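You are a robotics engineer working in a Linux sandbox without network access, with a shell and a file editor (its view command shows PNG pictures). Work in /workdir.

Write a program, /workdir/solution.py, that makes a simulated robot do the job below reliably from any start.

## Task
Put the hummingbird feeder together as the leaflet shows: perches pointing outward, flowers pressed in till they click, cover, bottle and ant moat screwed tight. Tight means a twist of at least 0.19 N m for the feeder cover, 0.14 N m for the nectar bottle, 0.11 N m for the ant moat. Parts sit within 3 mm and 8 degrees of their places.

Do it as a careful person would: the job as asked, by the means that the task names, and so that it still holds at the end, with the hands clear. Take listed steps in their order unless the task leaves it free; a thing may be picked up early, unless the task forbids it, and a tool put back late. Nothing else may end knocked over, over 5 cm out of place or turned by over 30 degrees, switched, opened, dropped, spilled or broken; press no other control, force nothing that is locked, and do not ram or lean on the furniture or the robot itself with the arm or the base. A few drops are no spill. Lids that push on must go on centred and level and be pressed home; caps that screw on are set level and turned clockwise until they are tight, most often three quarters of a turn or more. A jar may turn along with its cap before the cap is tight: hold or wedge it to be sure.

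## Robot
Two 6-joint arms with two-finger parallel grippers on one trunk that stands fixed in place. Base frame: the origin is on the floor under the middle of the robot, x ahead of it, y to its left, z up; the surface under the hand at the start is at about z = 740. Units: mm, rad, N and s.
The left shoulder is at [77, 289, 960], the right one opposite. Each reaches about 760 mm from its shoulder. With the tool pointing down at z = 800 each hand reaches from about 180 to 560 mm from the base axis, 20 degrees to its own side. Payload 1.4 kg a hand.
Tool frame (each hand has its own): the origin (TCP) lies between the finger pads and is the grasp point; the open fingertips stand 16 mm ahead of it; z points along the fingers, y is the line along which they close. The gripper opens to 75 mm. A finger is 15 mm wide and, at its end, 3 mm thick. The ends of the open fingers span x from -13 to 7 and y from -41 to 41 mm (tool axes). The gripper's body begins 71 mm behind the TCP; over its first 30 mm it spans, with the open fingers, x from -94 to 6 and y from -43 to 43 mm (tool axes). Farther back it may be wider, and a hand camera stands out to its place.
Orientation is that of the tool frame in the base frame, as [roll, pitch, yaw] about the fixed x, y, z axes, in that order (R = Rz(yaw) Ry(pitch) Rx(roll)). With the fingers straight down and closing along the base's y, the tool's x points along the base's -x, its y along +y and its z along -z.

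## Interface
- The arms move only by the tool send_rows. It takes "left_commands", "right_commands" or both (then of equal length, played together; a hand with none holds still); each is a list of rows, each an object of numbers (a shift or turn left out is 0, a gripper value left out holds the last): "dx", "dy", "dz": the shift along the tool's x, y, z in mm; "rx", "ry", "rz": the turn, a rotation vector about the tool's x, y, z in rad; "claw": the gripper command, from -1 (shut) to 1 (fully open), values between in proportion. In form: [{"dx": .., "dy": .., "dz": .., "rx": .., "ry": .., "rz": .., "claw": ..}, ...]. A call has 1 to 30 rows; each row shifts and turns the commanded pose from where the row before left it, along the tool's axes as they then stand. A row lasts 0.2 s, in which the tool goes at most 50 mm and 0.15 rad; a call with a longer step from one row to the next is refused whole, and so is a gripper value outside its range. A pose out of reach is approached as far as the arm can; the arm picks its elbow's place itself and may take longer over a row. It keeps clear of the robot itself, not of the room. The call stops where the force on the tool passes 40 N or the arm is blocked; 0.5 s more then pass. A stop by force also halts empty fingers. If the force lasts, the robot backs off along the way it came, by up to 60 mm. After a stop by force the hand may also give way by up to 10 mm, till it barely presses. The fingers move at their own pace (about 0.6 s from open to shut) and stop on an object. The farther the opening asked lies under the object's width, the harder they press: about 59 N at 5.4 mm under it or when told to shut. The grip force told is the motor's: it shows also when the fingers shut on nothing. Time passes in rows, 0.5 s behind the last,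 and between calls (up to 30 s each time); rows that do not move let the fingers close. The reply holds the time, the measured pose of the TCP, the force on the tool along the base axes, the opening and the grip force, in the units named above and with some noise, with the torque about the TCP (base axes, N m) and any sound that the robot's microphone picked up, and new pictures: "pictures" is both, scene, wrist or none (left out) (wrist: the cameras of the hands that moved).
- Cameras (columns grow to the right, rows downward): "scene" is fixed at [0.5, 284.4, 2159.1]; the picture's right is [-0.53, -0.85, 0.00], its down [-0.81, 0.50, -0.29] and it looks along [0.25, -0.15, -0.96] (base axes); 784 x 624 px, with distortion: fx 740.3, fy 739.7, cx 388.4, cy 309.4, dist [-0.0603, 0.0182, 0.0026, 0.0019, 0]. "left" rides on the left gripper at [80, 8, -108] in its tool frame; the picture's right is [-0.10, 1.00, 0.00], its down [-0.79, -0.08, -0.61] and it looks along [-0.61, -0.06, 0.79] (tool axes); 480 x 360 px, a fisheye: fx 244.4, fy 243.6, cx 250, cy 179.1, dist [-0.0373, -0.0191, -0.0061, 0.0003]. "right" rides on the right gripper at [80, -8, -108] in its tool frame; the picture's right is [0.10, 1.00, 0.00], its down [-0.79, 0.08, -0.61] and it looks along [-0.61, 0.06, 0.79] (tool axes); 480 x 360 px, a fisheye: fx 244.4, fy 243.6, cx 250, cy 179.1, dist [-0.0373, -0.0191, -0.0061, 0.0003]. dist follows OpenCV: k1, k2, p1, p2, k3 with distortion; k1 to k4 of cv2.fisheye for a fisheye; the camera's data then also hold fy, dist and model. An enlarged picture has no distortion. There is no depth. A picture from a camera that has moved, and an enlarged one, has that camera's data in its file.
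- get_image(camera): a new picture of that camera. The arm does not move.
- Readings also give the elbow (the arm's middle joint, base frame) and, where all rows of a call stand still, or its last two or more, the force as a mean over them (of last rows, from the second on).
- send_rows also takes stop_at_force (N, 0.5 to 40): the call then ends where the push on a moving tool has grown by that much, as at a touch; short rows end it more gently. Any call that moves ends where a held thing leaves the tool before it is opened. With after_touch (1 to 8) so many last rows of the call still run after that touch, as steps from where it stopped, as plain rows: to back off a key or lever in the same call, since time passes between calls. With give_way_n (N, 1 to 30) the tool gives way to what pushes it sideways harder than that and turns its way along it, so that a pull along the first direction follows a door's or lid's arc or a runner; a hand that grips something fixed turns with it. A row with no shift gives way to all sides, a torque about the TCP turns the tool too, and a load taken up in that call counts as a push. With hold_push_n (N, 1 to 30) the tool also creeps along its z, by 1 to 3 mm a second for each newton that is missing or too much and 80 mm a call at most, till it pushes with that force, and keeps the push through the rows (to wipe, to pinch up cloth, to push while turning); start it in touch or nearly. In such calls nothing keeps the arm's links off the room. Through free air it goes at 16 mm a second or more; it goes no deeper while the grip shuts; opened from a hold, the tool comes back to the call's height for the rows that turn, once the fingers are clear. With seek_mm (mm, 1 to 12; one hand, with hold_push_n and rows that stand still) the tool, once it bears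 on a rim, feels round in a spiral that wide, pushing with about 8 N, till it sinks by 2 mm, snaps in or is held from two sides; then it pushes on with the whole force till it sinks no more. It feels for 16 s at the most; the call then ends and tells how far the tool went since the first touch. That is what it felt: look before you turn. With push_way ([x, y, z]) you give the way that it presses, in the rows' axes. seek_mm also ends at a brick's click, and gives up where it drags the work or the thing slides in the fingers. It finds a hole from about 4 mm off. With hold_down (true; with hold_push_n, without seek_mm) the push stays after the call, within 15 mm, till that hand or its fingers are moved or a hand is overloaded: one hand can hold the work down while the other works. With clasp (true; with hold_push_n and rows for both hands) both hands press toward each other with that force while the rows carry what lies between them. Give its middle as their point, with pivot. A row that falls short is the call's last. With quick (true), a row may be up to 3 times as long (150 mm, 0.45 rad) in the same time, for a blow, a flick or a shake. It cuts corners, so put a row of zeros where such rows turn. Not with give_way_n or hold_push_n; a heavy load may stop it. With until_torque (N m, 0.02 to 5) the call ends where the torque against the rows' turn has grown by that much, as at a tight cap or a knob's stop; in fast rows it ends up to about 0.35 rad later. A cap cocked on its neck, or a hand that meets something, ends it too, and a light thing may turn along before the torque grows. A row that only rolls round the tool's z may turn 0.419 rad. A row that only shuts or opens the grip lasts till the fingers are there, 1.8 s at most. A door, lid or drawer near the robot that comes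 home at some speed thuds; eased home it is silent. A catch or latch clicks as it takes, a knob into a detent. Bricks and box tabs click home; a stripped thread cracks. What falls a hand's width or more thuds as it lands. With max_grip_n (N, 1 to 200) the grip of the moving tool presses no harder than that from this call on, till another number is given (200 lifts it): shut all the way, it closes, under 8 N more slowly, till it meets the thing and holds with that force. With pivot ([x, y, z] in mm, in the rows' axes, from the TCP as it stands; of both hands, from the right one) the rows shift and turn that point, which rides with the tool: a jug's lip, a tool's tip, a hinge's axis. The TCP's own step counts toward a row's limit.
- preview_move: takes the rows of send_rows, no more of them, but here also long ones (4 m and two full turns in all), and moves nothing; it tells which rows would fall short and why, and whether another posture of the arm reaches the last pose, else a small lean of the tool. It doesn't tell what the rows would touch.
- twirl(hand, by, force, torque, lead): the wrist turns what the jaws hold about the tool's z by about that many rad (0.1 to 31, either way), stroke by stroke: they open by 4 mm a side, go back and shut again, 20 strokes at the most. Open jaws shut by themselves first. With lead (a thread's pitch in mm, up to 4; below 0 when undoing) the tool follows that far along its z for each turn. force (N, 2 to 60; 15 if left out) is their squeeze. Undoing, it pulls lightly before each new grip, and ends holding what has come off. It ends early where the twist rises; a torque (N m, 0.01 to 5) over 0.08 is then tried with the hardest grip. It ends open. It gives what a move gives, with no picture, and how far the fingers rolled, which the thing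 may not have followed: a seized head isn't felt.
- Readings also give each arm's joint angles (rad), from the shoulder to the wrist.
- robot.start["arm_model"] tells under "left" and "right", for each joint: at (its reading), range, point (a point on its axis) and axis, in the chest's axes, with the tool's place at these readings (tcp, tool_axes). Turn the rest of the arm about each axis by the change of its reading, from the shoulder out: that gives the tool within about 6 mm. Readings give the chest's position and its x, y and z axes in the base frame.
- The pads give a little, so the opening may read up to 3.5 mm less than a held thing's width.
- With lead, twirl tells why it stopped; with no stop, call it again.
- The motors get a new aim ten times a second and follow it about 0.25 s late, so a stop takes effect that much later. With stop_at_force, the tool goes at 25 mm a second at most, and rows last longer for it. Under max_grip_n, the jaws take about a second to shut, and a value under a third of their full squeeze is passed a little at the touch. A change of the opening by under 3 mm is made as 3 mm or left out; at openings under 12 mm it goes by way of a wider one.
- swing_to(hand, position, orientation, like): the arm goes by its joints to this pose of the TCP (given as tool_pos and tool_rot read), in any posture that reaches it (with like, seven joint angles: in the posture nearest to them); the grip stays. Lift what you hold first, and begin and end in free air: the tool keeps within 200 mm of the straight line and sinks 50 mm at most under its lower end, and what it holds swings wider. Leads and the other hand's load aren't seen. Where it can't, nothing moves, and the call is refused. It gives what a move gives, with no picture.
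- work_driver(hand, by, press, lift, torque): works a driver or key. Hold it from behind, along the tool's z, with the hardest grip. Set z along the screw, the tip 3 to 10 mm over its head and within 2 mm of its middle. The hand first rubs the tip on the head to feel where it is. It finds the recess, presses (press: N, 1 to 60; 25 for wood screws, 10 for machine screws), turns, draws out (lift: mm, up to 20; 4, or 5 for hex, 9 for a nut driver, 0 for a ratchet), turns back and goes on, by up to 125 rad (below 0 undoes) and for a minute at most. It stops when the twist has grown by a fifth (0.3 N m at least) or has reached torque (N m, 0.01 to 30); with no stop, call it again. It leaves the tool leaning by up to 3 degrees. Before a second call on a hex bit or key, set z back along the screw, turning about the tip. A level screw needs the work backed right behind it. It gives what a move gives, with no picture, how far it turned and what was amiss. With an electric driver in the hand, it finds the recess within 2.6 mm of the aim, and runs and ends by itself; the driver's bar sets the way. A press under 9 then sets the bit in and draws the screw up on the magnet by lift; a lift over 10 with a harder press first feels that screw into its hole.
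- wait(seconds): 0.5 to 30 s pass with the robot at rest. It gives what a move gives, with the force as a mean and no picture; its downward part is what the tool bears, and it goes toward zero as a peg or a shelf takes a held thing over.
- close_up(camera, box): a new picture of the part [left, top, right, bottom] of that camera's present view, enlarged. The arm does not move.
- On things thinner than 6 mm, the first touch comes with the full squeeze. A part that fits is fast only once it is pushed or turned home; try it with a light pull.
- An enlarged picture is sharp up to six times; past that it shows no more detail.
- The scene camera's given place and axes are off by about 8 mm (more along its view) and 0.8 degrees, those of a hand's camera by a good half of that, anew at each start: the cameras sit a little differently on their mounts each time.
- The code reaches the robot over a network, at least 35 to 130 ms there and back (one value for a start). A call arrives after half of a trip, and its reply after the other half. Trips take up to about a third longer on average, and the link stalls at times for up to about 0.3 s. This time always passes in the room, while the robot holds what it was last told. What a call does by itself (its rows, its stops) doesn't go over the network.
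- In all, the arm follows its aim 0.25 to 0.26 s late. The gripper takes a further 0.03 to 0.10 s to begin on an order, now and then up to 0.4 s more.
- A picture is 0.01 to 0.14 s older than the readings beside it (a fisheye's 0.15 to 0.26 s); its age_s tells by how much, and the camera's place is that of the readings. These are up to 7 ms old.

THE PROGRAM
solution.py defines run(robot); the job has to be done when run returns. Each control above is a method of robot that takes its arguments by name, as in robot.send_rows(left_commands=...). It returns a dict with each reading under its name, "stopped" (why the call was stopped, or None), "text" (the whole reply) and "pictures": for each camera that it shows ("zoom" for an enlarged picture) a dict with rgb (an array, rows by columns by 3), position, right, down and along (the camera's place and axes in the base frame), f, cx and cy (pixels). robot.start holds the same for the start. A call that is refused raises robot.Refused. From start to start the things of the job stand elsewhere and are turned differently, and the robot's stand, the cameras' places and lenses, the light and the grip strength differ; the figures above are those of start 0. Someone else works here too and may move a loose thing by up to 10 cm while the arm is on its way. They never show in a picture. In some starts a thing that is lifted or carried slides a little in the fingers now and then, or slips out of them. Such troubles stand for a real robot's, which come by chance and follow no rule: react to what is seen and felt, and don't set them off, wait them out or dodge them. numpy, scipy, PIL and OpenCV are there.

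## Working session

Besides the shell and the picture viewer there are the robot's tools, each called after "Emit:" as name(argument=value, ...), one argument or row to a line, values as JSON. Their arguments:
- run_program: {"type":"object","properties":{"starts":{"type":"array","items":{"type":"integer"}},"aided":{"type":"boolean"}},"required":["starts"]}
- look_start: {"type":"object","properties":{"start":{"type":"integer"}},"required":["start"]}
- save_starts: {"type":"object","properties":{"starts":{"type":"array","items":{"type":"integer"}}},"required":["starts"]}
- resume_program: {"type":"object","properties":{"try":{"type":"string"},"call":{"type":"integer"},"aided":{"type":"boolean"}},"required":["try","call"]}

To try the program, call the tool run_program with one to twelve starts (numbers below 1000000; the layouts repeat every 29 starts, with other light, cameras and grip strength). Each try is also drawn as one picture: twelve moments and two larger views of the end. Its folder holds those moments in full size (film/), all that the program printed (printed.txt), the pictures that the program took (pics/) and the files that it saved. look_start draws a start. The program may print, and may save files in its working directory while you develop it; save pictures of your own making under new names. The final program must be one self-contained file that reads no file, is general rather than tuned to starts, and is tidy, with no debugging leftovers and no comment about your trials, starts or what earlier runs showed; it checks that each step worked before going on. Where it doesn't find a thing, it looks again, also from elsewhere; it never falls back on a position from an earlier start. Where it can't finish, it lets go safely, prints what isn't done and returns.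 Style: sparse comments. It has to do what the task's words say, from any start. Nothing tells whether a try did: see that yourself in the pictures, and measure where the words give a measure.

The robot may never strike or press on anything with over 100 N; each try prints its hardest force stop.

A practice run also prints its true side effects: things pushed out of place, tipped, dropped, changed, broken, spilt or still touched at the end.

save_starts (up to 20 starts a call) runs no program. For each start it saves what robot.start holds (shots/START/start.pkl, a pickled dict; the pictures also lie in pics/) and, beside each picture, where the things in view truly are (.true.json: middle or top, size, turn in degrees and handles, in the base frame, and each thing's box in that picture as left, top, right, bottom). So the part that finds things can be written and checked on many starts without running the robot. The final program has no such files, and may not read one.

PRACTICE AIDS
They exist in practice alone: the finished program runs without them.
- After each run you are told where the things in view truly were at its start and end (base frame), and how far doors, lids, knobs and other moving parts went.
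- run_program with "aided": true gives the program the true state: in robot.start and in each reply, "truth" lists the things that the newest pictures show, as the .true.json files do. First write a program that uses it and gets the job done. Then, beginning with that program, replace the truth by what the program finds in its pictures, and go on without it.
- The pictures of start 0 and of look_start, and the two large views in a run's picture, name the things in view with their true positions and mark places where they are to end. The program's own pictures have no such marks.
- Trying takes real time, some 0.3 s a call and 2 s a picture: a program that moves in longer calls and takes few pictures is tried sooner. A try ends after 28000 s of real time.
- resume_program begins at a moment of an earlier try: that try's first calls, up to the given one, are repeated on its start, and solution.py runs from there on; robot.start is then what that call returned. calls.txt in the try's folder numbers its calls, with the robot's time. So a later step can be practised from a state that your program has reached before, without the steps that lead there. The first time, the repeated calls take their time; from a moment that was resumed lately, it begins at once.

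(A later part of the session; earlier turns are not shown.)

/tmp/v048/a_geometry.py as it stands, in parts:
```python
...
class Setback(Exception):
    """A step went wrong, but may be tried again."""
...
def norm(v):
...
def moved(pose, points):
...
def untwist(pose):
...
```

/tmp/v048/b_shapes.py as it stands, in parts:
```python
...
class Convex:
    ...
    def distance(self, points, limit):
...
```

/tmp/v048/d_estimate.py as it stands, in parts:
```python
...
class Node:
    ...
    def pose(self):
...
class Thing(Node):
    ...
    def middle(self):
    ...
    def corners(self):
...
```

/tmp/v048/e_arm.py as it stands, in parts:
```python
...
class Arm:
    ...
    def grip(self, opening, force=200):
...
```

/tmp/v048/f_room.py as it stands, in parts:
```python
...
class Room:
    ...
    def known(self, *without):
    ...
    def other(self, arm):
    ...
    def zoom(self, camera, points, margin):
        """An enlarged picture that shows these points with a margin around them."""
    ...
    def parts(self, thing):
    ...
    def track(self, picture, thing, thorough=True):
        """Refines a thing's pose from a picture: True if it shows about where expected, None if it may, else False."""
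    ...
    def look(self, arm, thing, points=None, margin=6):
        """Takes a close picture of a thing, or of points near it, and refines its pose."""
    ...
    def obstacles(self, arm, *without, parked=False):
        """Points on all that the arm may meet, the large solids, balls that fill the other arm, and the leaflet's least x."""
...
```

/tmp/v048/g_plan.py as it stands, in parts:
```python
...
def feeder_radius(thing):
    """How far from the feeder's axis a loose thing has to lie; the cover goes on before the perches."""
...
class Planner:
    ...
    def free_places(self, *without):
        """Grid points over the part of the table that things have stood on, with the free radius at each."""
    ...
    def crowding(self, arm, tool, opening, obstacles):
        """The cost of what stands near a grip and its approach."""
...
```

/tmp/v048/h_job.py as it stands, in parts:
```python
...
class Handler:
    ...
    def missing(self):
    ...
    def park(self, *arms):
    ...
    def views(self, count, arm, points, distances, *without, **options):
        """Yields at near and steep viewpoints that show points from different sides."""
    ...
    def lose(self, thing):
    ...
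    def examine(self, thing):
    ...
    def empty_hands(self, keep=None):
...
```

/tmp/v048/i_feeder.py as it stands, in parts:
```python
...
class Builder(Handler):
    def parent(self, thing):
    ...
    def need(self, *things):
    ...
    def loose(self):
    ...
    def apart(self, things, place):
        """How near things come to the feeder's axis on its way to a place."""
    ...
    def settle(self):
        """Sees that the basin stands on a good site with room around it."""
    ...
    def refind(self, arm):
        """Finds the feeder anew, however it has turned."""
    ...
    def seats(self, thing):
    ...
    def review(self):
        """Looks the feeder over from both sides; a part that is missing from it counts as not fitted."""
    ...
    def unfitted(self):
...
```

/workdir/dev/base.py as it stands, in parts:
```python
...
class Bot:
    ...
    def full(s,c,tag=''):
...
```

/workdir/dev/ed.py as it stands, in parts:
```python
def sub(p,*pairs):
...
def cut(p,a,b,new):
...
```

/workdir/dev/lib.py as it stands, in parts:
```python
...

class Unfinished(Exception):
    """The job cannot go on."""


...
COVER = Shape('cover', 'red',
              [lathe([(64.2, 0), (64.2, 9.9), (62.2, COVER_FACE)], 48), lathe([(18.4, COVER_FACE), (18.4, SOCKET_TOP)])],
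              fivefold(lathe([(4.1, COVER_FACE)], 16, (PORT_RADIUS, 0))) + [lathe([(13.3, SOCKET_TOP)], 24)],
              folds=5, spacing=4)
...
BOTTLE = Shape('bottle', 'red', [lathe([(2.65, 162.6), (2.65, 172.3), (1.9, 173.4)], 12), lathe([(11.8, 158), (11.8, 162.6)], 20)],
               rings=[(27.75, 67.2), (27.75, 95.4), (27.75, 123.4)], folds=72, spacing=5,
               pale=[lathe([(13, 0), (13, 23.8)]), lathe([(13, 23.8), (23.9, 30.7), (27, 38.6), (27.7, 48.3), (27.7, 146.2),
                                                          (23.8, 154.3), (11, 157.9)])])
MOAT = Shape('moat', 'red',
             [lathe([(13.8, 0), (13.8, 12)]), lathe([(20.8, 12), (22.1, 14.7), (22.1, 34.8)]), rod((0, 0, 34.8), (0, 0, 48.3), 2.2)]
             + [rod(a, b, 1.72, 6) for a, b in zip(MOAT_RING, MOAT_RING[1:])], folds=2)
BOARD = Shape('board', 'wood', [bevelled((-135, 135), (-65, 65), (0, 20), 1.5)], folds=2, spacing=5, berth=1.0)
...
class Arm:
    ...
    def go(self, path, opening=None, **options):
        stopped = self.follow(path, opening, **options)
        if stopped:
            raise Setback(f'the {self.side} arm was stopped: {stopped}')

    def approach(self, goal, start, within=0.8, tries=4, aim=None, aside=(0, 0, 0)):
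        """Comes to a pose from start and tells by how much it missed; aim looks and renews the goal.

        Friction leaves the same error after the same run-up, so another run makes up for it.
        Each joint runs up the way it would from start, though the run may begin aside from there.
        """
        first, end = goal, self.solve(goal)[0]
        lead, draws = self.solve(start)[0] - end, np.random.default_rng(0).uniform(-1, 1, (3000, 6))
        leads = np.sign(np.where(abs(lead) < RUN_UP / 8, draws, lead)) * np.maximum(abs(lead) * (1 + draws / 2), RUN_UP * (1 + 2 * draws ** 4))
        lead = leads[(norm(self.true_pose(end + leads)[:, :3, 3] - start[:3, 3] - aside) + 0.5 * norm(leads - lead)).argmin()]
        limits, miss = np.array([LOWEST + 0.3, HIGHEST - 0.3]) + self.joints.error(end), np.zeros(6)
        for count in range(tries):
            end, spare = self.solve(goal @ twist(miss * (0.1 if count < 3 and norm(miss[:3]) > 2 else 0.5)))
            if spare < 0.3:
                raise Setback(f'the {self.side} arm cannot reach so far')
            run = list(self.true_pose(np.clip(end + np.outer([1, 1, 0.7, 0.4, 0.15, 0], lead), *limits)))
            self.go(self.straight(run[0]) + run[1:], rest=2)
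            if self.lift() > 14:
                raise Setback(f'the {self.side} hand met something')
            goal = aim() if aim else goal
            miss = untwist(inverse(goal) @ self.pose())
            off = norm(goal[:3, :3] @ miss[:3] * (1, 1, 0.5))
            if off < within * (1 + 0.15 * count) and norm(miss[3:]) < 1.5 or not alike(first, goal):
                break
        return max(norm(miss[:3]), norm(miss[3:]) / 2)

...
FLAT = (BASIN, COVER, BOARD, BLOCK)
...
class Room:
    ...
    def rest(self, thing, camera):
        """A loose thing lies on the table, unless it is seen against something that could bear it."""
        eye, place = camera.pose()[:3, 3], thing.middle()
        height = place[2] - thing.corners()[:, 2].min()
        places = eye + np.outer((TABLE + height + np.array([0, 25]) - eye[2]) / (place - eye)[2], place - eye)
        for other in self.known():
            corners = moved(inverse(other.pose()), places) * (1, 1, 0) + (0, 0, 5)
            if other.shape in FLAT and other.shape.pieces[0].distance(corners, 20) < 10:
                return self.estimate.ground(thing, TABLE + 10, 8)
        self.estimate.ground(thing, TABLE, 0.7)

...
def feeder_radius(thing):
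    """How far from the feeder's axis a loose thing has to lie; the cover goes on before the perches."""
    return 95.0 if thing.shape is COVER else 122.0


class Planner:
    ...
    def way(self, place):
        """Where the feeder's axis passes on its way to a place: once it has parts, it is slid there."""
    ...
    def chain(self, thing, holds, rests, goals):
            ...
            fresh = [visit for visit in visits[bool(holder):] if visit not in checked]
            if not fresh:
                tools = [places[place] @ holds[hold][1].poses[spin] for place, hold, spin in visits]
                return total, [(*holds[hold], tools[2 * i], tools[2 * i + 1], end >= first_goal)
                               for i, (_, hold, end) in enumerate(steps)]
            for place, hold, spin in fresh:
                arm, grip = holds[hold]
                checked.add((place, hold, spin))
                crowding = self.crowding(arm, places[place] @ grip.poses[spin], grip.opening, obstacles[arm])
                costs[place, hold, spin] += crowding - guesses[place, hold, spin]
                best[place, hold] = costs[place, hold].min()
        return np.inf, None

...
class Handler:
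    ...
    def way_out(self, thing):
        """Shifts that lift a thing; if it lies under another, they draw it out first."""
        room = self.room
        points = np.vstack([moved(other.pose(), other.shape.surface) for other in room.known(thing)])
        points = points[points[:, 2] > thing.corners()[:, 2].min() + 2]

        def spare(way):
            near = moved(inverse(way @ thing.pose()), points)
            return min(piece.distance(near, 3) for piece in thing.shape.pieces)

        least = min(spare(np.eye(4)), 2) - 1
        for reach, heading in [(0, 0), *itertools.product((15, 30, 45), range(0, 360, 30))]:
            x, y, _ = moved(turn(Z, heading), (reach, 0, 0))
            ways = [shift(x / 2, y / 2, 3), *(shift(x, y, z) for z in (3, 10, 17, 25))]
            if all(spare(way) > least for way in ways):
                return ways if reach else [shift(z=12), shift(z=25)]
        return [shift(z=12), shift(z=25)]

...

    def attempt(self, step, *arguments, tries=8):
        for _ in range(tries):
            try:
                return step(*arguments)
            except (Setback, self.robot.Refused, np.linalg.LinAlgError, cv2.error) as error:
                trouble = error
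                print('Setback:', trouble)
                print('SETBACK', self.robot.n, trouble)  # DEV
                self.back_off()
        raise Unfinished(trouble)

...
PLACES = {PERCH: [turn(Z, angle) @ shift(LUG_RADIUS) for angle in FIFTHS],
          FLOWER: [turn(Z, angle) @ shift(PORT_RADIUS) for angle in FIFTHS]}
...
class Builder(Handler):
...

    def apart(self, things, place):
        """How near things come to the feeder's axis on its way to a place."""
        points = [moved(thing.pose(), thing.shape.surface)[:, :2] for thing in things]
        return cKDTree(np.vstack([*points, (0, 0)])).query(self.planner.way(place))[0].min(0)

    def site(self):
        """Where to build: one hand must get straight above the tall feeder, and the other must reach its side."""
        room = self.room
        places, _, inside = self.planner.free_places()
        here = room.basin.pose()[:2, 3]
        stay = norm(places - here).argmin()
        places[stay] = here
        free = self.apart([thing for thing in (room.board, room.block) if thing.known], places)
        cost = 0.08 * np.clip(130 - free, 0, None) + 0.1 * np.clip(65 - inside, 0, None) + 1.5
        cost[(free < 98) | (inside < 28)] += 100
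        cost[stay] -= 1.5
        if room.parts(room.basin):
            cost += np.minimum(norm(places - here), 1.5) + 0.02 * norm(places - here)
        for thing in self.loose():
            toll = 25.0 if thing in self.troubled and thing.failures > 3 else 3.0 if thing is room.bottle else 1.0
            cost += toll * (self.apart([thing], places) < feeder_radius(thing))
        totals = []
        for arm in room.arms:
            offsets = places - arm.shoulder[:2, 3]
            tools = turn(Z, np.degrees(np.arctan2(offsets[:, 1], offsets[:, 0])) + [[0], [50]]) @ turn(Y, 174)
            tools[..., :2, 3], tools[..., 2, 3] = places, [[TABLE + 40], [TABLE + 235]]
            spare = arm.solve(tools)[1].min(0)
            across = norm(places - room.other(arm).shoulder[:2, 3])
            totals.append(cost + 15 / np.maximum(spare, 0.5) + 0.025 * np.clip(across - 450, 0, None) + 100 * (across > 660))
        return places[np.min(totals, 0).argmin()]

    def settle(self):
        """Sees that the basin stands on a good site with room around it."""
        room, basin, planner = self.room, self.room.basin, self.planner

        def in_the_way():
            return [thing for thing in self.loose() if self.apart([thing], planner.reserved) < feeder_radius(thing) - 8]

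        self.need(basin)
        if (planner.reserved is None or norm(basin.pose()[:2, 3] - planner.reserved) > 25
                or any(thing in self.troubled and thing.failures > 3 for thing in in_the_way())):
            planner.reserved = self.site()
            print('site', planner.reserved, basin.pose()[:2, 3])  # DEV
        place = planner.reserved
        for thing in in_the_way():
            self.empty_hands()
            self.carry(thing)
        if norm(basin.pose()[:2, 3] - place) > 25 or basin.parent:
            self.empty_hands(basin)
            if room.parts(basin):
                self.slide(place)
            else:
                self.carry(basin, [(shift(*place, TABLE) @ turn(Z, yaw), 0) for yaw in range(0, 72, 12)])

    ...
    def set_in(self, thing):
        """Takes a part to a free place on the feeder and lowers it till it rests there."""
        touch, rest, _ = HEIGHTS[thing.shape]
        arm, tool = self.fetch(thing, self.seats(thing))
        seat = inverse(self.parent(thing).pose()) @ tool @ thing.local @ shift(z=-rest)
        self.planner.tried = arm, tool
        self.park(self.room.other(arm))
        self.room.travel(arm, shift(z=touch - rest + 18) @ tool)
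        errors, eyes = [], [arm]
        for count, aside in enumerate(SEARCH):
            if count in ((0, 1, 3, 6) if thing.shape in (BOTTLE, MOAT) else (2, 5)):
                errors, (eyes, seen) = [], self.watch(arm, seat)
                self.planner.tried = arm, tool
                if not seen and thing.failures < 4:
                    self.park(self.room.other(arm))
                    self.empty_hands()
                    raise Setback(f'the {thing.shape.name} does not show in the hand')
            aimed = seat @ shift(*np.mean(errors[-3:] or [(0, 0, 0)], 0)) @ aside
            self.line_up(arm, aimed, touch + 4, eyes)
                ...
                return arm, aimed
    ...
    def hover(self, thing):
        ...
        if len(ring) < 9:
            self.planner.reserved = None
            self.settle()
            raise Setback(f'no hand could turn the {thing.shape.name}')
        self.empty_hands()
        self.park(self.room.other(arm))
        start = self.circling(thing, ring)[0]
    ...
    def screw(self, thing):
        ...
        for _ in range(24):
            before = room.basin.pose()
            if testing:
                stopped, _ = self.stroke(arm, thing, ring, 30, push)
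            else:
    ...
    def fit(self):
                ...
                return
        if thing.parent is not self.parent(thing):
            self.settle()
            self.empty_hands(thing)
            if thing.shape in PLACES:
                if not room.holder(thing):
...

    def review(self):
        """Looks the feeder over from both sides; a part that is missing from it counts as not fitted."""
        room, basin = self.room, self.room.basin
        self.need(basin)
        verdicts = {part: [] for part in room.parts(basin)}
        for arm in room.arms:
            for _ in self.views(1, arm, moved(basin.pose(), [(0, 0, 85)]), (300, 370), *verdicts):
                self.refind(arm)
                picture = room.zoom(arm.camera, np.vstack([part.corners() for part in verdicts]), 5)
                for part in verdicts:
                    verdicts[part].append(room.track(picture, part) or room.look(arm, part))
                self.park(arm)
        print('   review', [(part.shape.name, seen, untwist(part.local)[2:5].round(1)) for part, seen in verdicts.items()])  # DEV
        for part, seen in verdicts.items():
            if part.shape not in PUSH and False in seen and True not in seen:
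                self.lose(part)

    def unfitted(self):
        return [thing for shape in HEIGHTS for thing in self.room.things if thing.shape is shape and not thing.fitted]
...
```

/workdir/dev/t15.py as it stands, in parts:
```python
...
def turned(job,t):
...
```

```bash
cd /workdir/dev; python - <<'E'
from ed import *
sub('a_geometry',('''class Unfinished(Exception):''','''class Bump(Setback):
    """An arm met something."""


class Unfinished(Exception):'''))
sub('e_arm',("raise Setback(f'the {self.side} arm was stopped: {stopped}')","raise (Bump if self.reply['stopped'] else Setback)(f'the {self.side} arm was stopped: {stopped}')"),
 ("raise Setback(f'the {self.side} hand met something')","raise Bump(f'the {self.side} hand met something')"))
sub('f_room',("if other.shape in FLAT and other.shape.pieces[0].distance(corners, 20) < 10:","if other.shape in FLAT and min(piece.distance(corners, 20) for piece in other.shape.pieces) < 10:"))
sub('g_plan',('''    """How far from the feeder's axis a loose thing has to lie; the cover goes on before the perches."""
    return 95.0 if thing.shape is COVER else 122.0''','''    """How far from the feeder's axis a thing has to lie; the cover goes on before the perches, which pass over the board."""
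    return {COVER: 95.0, BOARD: 98.0}.get(thing.shape, 122.0)'''),
("""                crowding = self.crowding(arm, places[place] @ grip.poses[spin], grip.opening, obstacles[arm])
""","""                crowding = max(self.crowding(arm, places[place] @ grip.poses[spin], opening, obstacles[arm])
                               for opening in (grip.opening, grip.width)[:1 + seats[place]])
"""))
sub('h_job',("for other in room.known(thing)])\n        points = points[points[:, 2] > thing","for other in room.known(thing, room.basin, room.cover)])\n        points = points[points[:, 2] > thing"),
("""    def attempt(self, step, *arguments, tries=8):
        for _ in range(tries):
            try:
                return step(*arguments)
""","""    def take_stock(self):
        \"\"\"Sees from above whether the things that lie on their own are still where they were.\"\"\"
        room = self.room
        self.park(*room.arms)
        for thing in room.known():
            if not thing.parent and not room.parts(thing) and room.track(room.zoom(room.scene, thing.corners(), 20), thing) is False:
                print('   stock', self.robot.n, thing.shape.name, thing.middle().round(), room.last)  # DEV
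                self.lose(thing)

    def attempt(self, step, *arguments, tries=8):
        trouble = None
        for _ in range(tries):
            try:
                if isinstance(trouble, Bump):
                    self.take_stock()
                return step(*arguments)
"""))
cut('i_feeder','    def apart(self, things, place):','        totals = []','''    def apart(self, things, places):
        """How far things lie outside the room that the feeder needs at some places."""
        gaps = [cKDTree(moved(thing.pose(), thing.shape.surface)[:, :2]).query(places)[0] - feeder_radius(thing)
                for thing in things if thing.known]
        return np.min([*gaps, np.full(places.shape[:-1], 99.0)], 0)

    def cramped(self):
        """Whether the perches would strike the block if the feeder turned."""
        return self.apart([self.room.block], self.room.basin.pose()[:2, 3]) < -4

    def site(self):
        """Where to build: one hand must get straight above the tall feeder, and the other must reach its side."""
        room = self.room
        places, _, inside = self.planner.free_places()
        here = room.basin.pose()[:2, 3]
        stay = norm(places - here).argmin()
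        places[stay] = here
        ways = self.planner.way(places)
        free = self.apart([room.board, room.block], ways)
        cost = 0.08 * np.clip(35 - free[-1], 0, None) + 0.1 * np.clip(65 - inside, 0, None) + 1.5
        cost[(free[-1] < 0) | (free.min(0) < -12) | (inside < 28)] += 100
        cost[stay] -= 1.5
        if room.parts(room.basin):
            cost += np.minimum(norm(places - here), 1.5) + 0.02 * norm(places - here)
        for thing in self.loose():
            toll = 25.0 if thing in self.troubled and thing.failures > 3 else 3.0 if thing is room.bottle else 1.0
            cost += toll * (self.apart([thing], ways).min(0) < 0)
''')
sub('i_feeder',("if self.apart([thing], planner.reserved) < feeder_radius(thing) - 8]","if self.apart([thing], planner.way(planner.reserved)).min() < -8]"),
("""        if (planner.reserved is None or norm(basin.pose()[:2, 3] - planner.reserved) > 25
""","""        if (planner.reserved is None or norm(basin.pose()[:2, 3] - planner.reserved) > 25 or self.cramped()
"""),
("if norm(basin.pose()[:2, 3] - place) > 25 or basin.parent:","if norm(basin.pose()[:2, 3] - place) > (5 if self.cramped() else 25) or basin.parent:"),
("""            self.planner.reserved = None
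            self.settle()
            raise Setback(f'no hand""","""            self.planner.reserved = None
            raise Setback(f'no hand"""),
("""        if thing.parent is not self.parent(thing):
            self.settle()
            self.empty_hands(thing)
""","""        self.settle()
        if thing.parent is not self.parent(thing):
            self.empty_hands(thing)
"""),
("""            before = room.basin.pose()
            if testing:
""","""            if thing is not room.cover and self.cramped() and thing.failures < 4:
                raise Setback('the feeder has come too near the block')
            before = room.basin.pose()
            if testing:
"""),
("if count in ((0, 1, 3, 6) if thing.shape in (BOTTLE, MOAT) else (2, 5)):","if count in ((0, 1, 3, 6) if thing.shape in (BOTTLE, MOAT) else (0, 3, 6) if thing.failures > 2 else (2, 5)):"))
cut('i_feeder','    def review(self):','    def unfitted(self):','''    def review(self):
        """Looks the feeder over from both sides, and closely at any perch or flower that seems to be missing."""
        room, basin = self.room, self.room.basin
        self.need(basin)
        verdicts = {part: [] for part in room.parts(basin) if part.shape in PLACES}
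        for arm in room.arms:
            for _ in self.views(1, arm, moved(basin.pose(), [(0, 0, 85)]), (300, 370), *room.parts(basin)):
                self.refind(arm)
                picture = room.zoom(arm.camera, basin.corners(), 35)
                for part in verdicts:
                    verdicts[part].append(room.track(picture, part) or room.look(arm, part))
                self.park(arm)
        print('   review', [(part.shape.name, seen, untwist(part.local)[2:5].round(1)) for part, seen in verdicts.items()])  # DEV
        for part, seen in verdicts.items():
            if False in seen and True not in seen:
                self.examine(part)

''')
E
python build.py; cat t15.py; cat src/d_estimate.py
```

```text
from fake import *
import sys
import lib,time
g=all_grips(); lib.all_grips=lambda:g
def takes(job,t):
    P=job.planner; room=job.room; out=[]
    for arm in room.arms:
        ob=room.obstacles(arm,t,parked=True)
        for grip in P.grips[t.shape]:
            tools=t.pose()@grip.poses; s=P.strain(arm,tools,grip.opening)[0]
            out+=[(c+grip.cost/2,arm,grip,tool,ob) for c,tool in zip(s,tools) if np.isfinite(c)]
    out.sort(key=lambda o:o[0]); good=[]
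    for c,arm,grip,tool,ob in out[:600]:
        k=P.crowding(arm,tool,grip.opening,ob)
        if np.isfinite(k): good.append((round(c+k,1),grip.kind,round(180-tilt(tool))))
        if len(good)>1: break
    return len(out),good
def turned(job,t):
    if t.shape not in PLACES: return False
    import io,contextlib
    b=job.room.basin; old=b.local; job.hover=lambda c:(None,None)
    def stroke(arm,c,ring,angle,p): b.local=b.local@turn(Z,-angle); return 0,angle
    job.stroke=stroke
    with contextlib.redirect_stdout(io.StringIO()): job.present(t)
    return b.local is not old
def whole(k):
    t0=time.time()
    job=fake(k,Builder); room=job.room; P=job.planner; p=P.reserved=job.site(); bad=[]; n=[]
    for t in job.loose():
        if norm(moved(t.pose(),t.shape.surface)[:,:2]-p).min()<feeder_radius(t)-8:
            try: t.hang(None,(lambda m:m[-1][3]@inverse(inverse(t.pose())@m[0][2]))(P.plan(t,P.rests(t))),np.eye(6))
            except Setback: bad.append('clear-'+t.shape.name)
    try: P.plan(room.basin,[(shift(*p,TABLE)@turn(Z,y),0) for y in range(0,72,12)])
    except Setback: bad.append('basin')
    room.basin.hang(None,shift(*p,TABLE),np.eye(6))
    room.cover.hang(room.basin,room.basin.pose()@shift(z=20.6),np.eye(6))
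    for shape in list(HEIGHTS)[1:]:
        todo=[t for t in room.known() if t.shape is shape]
        for rnd in range(2):
          for t in sorted(todo,key=lambda t:norm(t.middle()[:2]-p)):
            par=job.parent(t); h=HEIGHTS[shape][1]
            try: a=turned(job,t); c,m=P.cheapest(t,job.seats(t)); m or P.plan(t,job.seats(t)); n.append(' '+'s'*a+shape.name[0]+str(len(m))+'R'*(m[0][1].kind=='rough')+'/%d'%(180-tilt(m[-1][3])+.5)+('!%d'%c if c>12*len(m)+2 else ''))
            except Setback:
                if not rnd: continue
                a=min(room.arms,key=lambda a:norm(a.shoulder[:2,3]-t.middle()[:2])); o=t.middle()[:2]-a.shoulder[:2,3]
                bad.append('%s(%.0f %.0f r%.0f y%.0f t%.0f %s)'%(t.shape.name[:2],*t.middle()[:2],norm(o),(yaw(t.pose())-np.degrees(np.arctan2(o[1],o[0]))+180)%360-180,tilt(t.pose()),takes(job,t)))
            t.hang(par,min([s for s,_ in job.seats(t)],key=lambda s:gap(s,m[-1][3])[0] if m else 0)@shift(z=HEIGHTS[shape][2]-h),np.eye(6)); t.fitted=True; todo.remove(t)
    n.append(' arcs '+' '.join(str([max(len(job.arc(a,t,l)) for a in room.arms) for l in (0,12,24)]) for t in (room.moat,)))
    print(k,p.round().astype(int),''.join(n),*bad,'%ds'%(time.time()-t0),flush=True)
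if __name__=='__main__':
    for k in (map(int,sys.argv[1:]) if sys.argv[1:] else range(29)): whole(k)
# -------------------------------------------------------------- estimation

def variance(*spreads):
    return np.diag(np.square(spreads, dtype=float))


class Estimate:
    """One Kalman filter over the errors of both arms and the poses of all things."""

    def __init__(self):
        self.nodes, self.cov = [], np.zeros((0, 0))

    def enrol(self, node, spread):
        self.nodes.append(node)
        self.cov = np.pad(self.cov, (0, len(spread)))
        node.slot = slice(len(self.cov) - len(spread), len(self.cov))
        self.loosen(node, spread)

    def loosen(self, node, spread, keep=1.0):
        self.cov[node.slot] *= keep
        self.cov[:, node.slot] *= keep
        self.cov[node.slot, node.slot] += spread

    def expect(self, base, node):
        """Pose of a node in a base's frame, how it depends on the state, and its covariance."""
        pose = node.pose()
        slope = adjoint(inverse(pose)) @ (node.slope() - base.slope())
        return inverse(base.pose()) @ pose, slope, slope @ self.cov @ slope.T

    def update(self, slope, info, evidence):
        reach = self.cov @ slope.T
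        gain = reach @ np.linalg.inv(np.eye(6) + info @ slope @ reach)
        self.cov -= gain @ info @ reach.T
        self.cov = (self.cov + self.cov.T) / 2
        step = gain @ evidence
        for node in self.nodes:
            node.correct(step[node.slot])

    def ground(self, thing, height, spread):
        """Tells that a thing's lowest point lies at about this height."""
        foot = thing.corners()[thing.corners()[:, 2].argmin()]
        info = np.diag([0, 0, spread ** -2, 0, 0, 0])
        self.update(adjoint(shift(*-foot)) @ thing.slope(), info, info[2] * (height - foot[2]))

    def weigh(self, camera, thing, match, bearing=False):
        """What a match says beyond the expected pose, and how surprising that is; bearing trusts little but the direction."""
        expected, slope, spread = self.expect(camera, thing)
        depth = 0.03 if bearing else (0.003 if thing.shape.radius > 50 else 0.01) * (1 if camera.arm else 4)
        vague = np.array([depth * inverse(match.pose)[:3, 3], 1.5 * bearing * thing.pose()[2, :3]])
        floor = variance(0.1, 0.1, 0.1, *[1.0 if bearing else 0.15] * 3)
        floor[:3, :3] += vague.T @ vague
        soften = np.linalg.inv(np.eye(6) + match.info @ floor)
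        info = soften @ match.info
        evidence = soften @ (match.info @ untwist(inverse(expected) @ match.pose) - match.pull)
        surprise = evidence @ np.linalg.solve(info + info @ spread @ info + 1e-4 * np.eye(6), evidence)
        return (slope, info, evidence), surprise


class Node:
    """A frame that hangs on a parent, or on the room."""

    def __init__(self, estimate, parent, local, spread):
        self.estimate, self.parent, self.local = estimate, parent, local
        estimate.enrol(self, spread)

    def pose(self):
        return self.parent.pose() @ self.local if self.parent else self.local

    def slope(self):
        slope = self.parent.slope() if self.parent else np.zeros((6, len(self.estimate.cov)))
        slope[:, self.slot] += adjoint(self.pose()) @ self.freedom()
        return slope

    def freedom(self):
        return np.eye(6)

    def correct(self, step):
        self.local = self.local @ twist(step)

    def hang(self, parent, pose, spread):
        self.parent, self.local = parent, inverse(parent.pose()) @ pose if parent else pose
        self.estimate.loosen(self, spread, keep=0.0)


class Joints(Node):
    """The arm's chain: each joint has an offset and sags under gravity, but the first trails by its play instead."""

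    def __init__(self, estimate, parent):
        super().__init__(estimate, parent, np.eye(4), variance(1, 1, 1, 2.5, 2.5, 2.5, 0.05, 0.03, 0.15, 0.2, 0.25, 0.1))
        self.errors = np.array([0, 0, 0, 0, 0, 0, 0.15, 0.04, 0.08, 0.45, 0.14, 0.0])
        self.read, self.trail = np.zeros(6), 0.0

    def loads(self, read):
        return np.r_[self.trail, weight_torques(read)[1:]]

    def error(self, read):
        return self.errors[:6] + self.errors[6:] * self.loads(read)

    def swing(self, angles):
        for step in np.diff(angles):
            self.trail = np.clip(self.trail - step / 0.35, -1, 1)

    def note(self, read):
        self.read, self.torques = read, self.loads(read)
        self.correct(0)

    def correct(self, step):
        self.errors += step
        self.frames = links(self.read + self.errors[:6] + self.errors[6:] * self.torques)
        self.local = self.frames[-1]

    def freedom(self):
        back = inverse(self.local)
        axes = np.array([adjoint(back @ link)[:, 3 + axis] for link, (axis, _) in zip(self.frames, JOINTS)]).T
        return np.c_[axes, axes * self.torques]


class Camera(Node):
    def __init__(self, estimate, name, data, parent, local, spread):
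        super().__init__(estimate, parent, local, spread)
        self.name, self.lens, self.balance, self.arm = name, Lens(data), white_balance(data['rgb']), None


class Thing(Node):
    def __init__(self, estimate, shape):
        super().__init__(estimate, None, np.eye(4), np.eye(6))
        self.shape, self.known, self.fitted, self.failures = shape, False, False, 0

    def middle(self):
        return moved(self.pose(), self.shape.centre)

    def corners(self):
        return moved(self.pose(), self.shape.corners)
```

```bash
cd /workdir/dev; sed -i "s|    print(k,p.round().astype(int),|    print(k,p.round().astype(int),'free',job.apart([room.block],p).round(),job.apart([room.board],p).round(),|" t15.py; time ./b15
```

```text
0 [295 -82] free 99.0 92.0  p2 p2R sp1 p2 b1 m1  21s
1 [369 -61] free 99.0 68.0  p2 p2 b2 m1  6s
2 [291 -52] free 64.0 99.0  p2 sp2 b2 m1  8s
3 [374 -36] free 99.0 99.0  p2 p2 b1 m1  6s
4 [ 392 -119] free 99.0 99.0 !14 p2 p2 p2 f2R f2R b1!18 m1  116s
5 [ 337 -134] free 62.0 99.0  p2 p2 b1 m1  5s
6 [302 -43] free 65.0 99.0  p2 p2 sp2 b1 m1  9s
7 [355  73] free 72.0 81.0  b1 m1  2s
8 [331 -55] free 99.0 70.0  p2 p2 p2 b1 m1  7s
9 [363 -55] free 96.0 99.0  p2 p2 f2 b1 m1  12s
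10 [342 -47] free 99.0 99.0  p2 sp1 b1 m1  3s
11 [293 -82] free 79.0 99.0  sp1 sp1 b1 m1  6s
12 [358 -43] free 99.0 99.0  p2 p2 b2 m1  3s
13 [354 -43] free 94.0 99.0  p2 p2 b2 m1  5s
14 [342 -53] free 99.0 65.0  p2 sp1 b1 m1  4s
15 [ 411 -112] free 47.0 99.0  p2 p2 f2 b1 m1  12s
16 [397  65] free 99.0 50.0  p2R!26 p2R!15 b2 m1!14  18s
17 [ 395 -114] free 37.0 99.0  p2 sp1 p2 f2 f2R b1 m1  54s
18 [351  47] free 91.0 99.0  p2 sp1 b1 m1  3s
19 [338  54] free 75.0 99.0  sp1 sp1 b1 m1  4s
20 [ 373 -131] free 55.0 99.0  p2 p2 b1 m1  7s
21 [336 -70] free 64.0 99.0  p2 p2 sp1 f2 b1 m1  15s
22 [ 430 -130] free 39.0 99.0  p2 sp1 p2 f2 f2 b2 m1  13s
23 [ 428 -138] free 99.0 99.0  p2R!26 sp1!17 f2R f2 f2 b2 m1  106s
24 [339 -50] free 99.0 99.0  p2 p2 sp1 b2 m1  5s
25 [384 -87] free 70.0 99.0  p2 p2 p2!16 f3 b1 m1  50s
26 [391 -83] free 99.0 94.0  p2 p2!16 b1 m1  8s
27 [ 436 -174] free 99.0 99.0  p2 sp2 sp1 sp2 f2!16 f2 f2 b1 m1  29s
28 [346 -98] free 99.0 60.0  p2 p2 p2 p2 f2 b2 m2  13s
real	5m45.925s
user	9m17.204s
sys	0m5.871s
```

```bash
cd /workdir/dev; rm -rf /tmp/v049; cp -r src /tmp/v049
```

```text
(no output)
```

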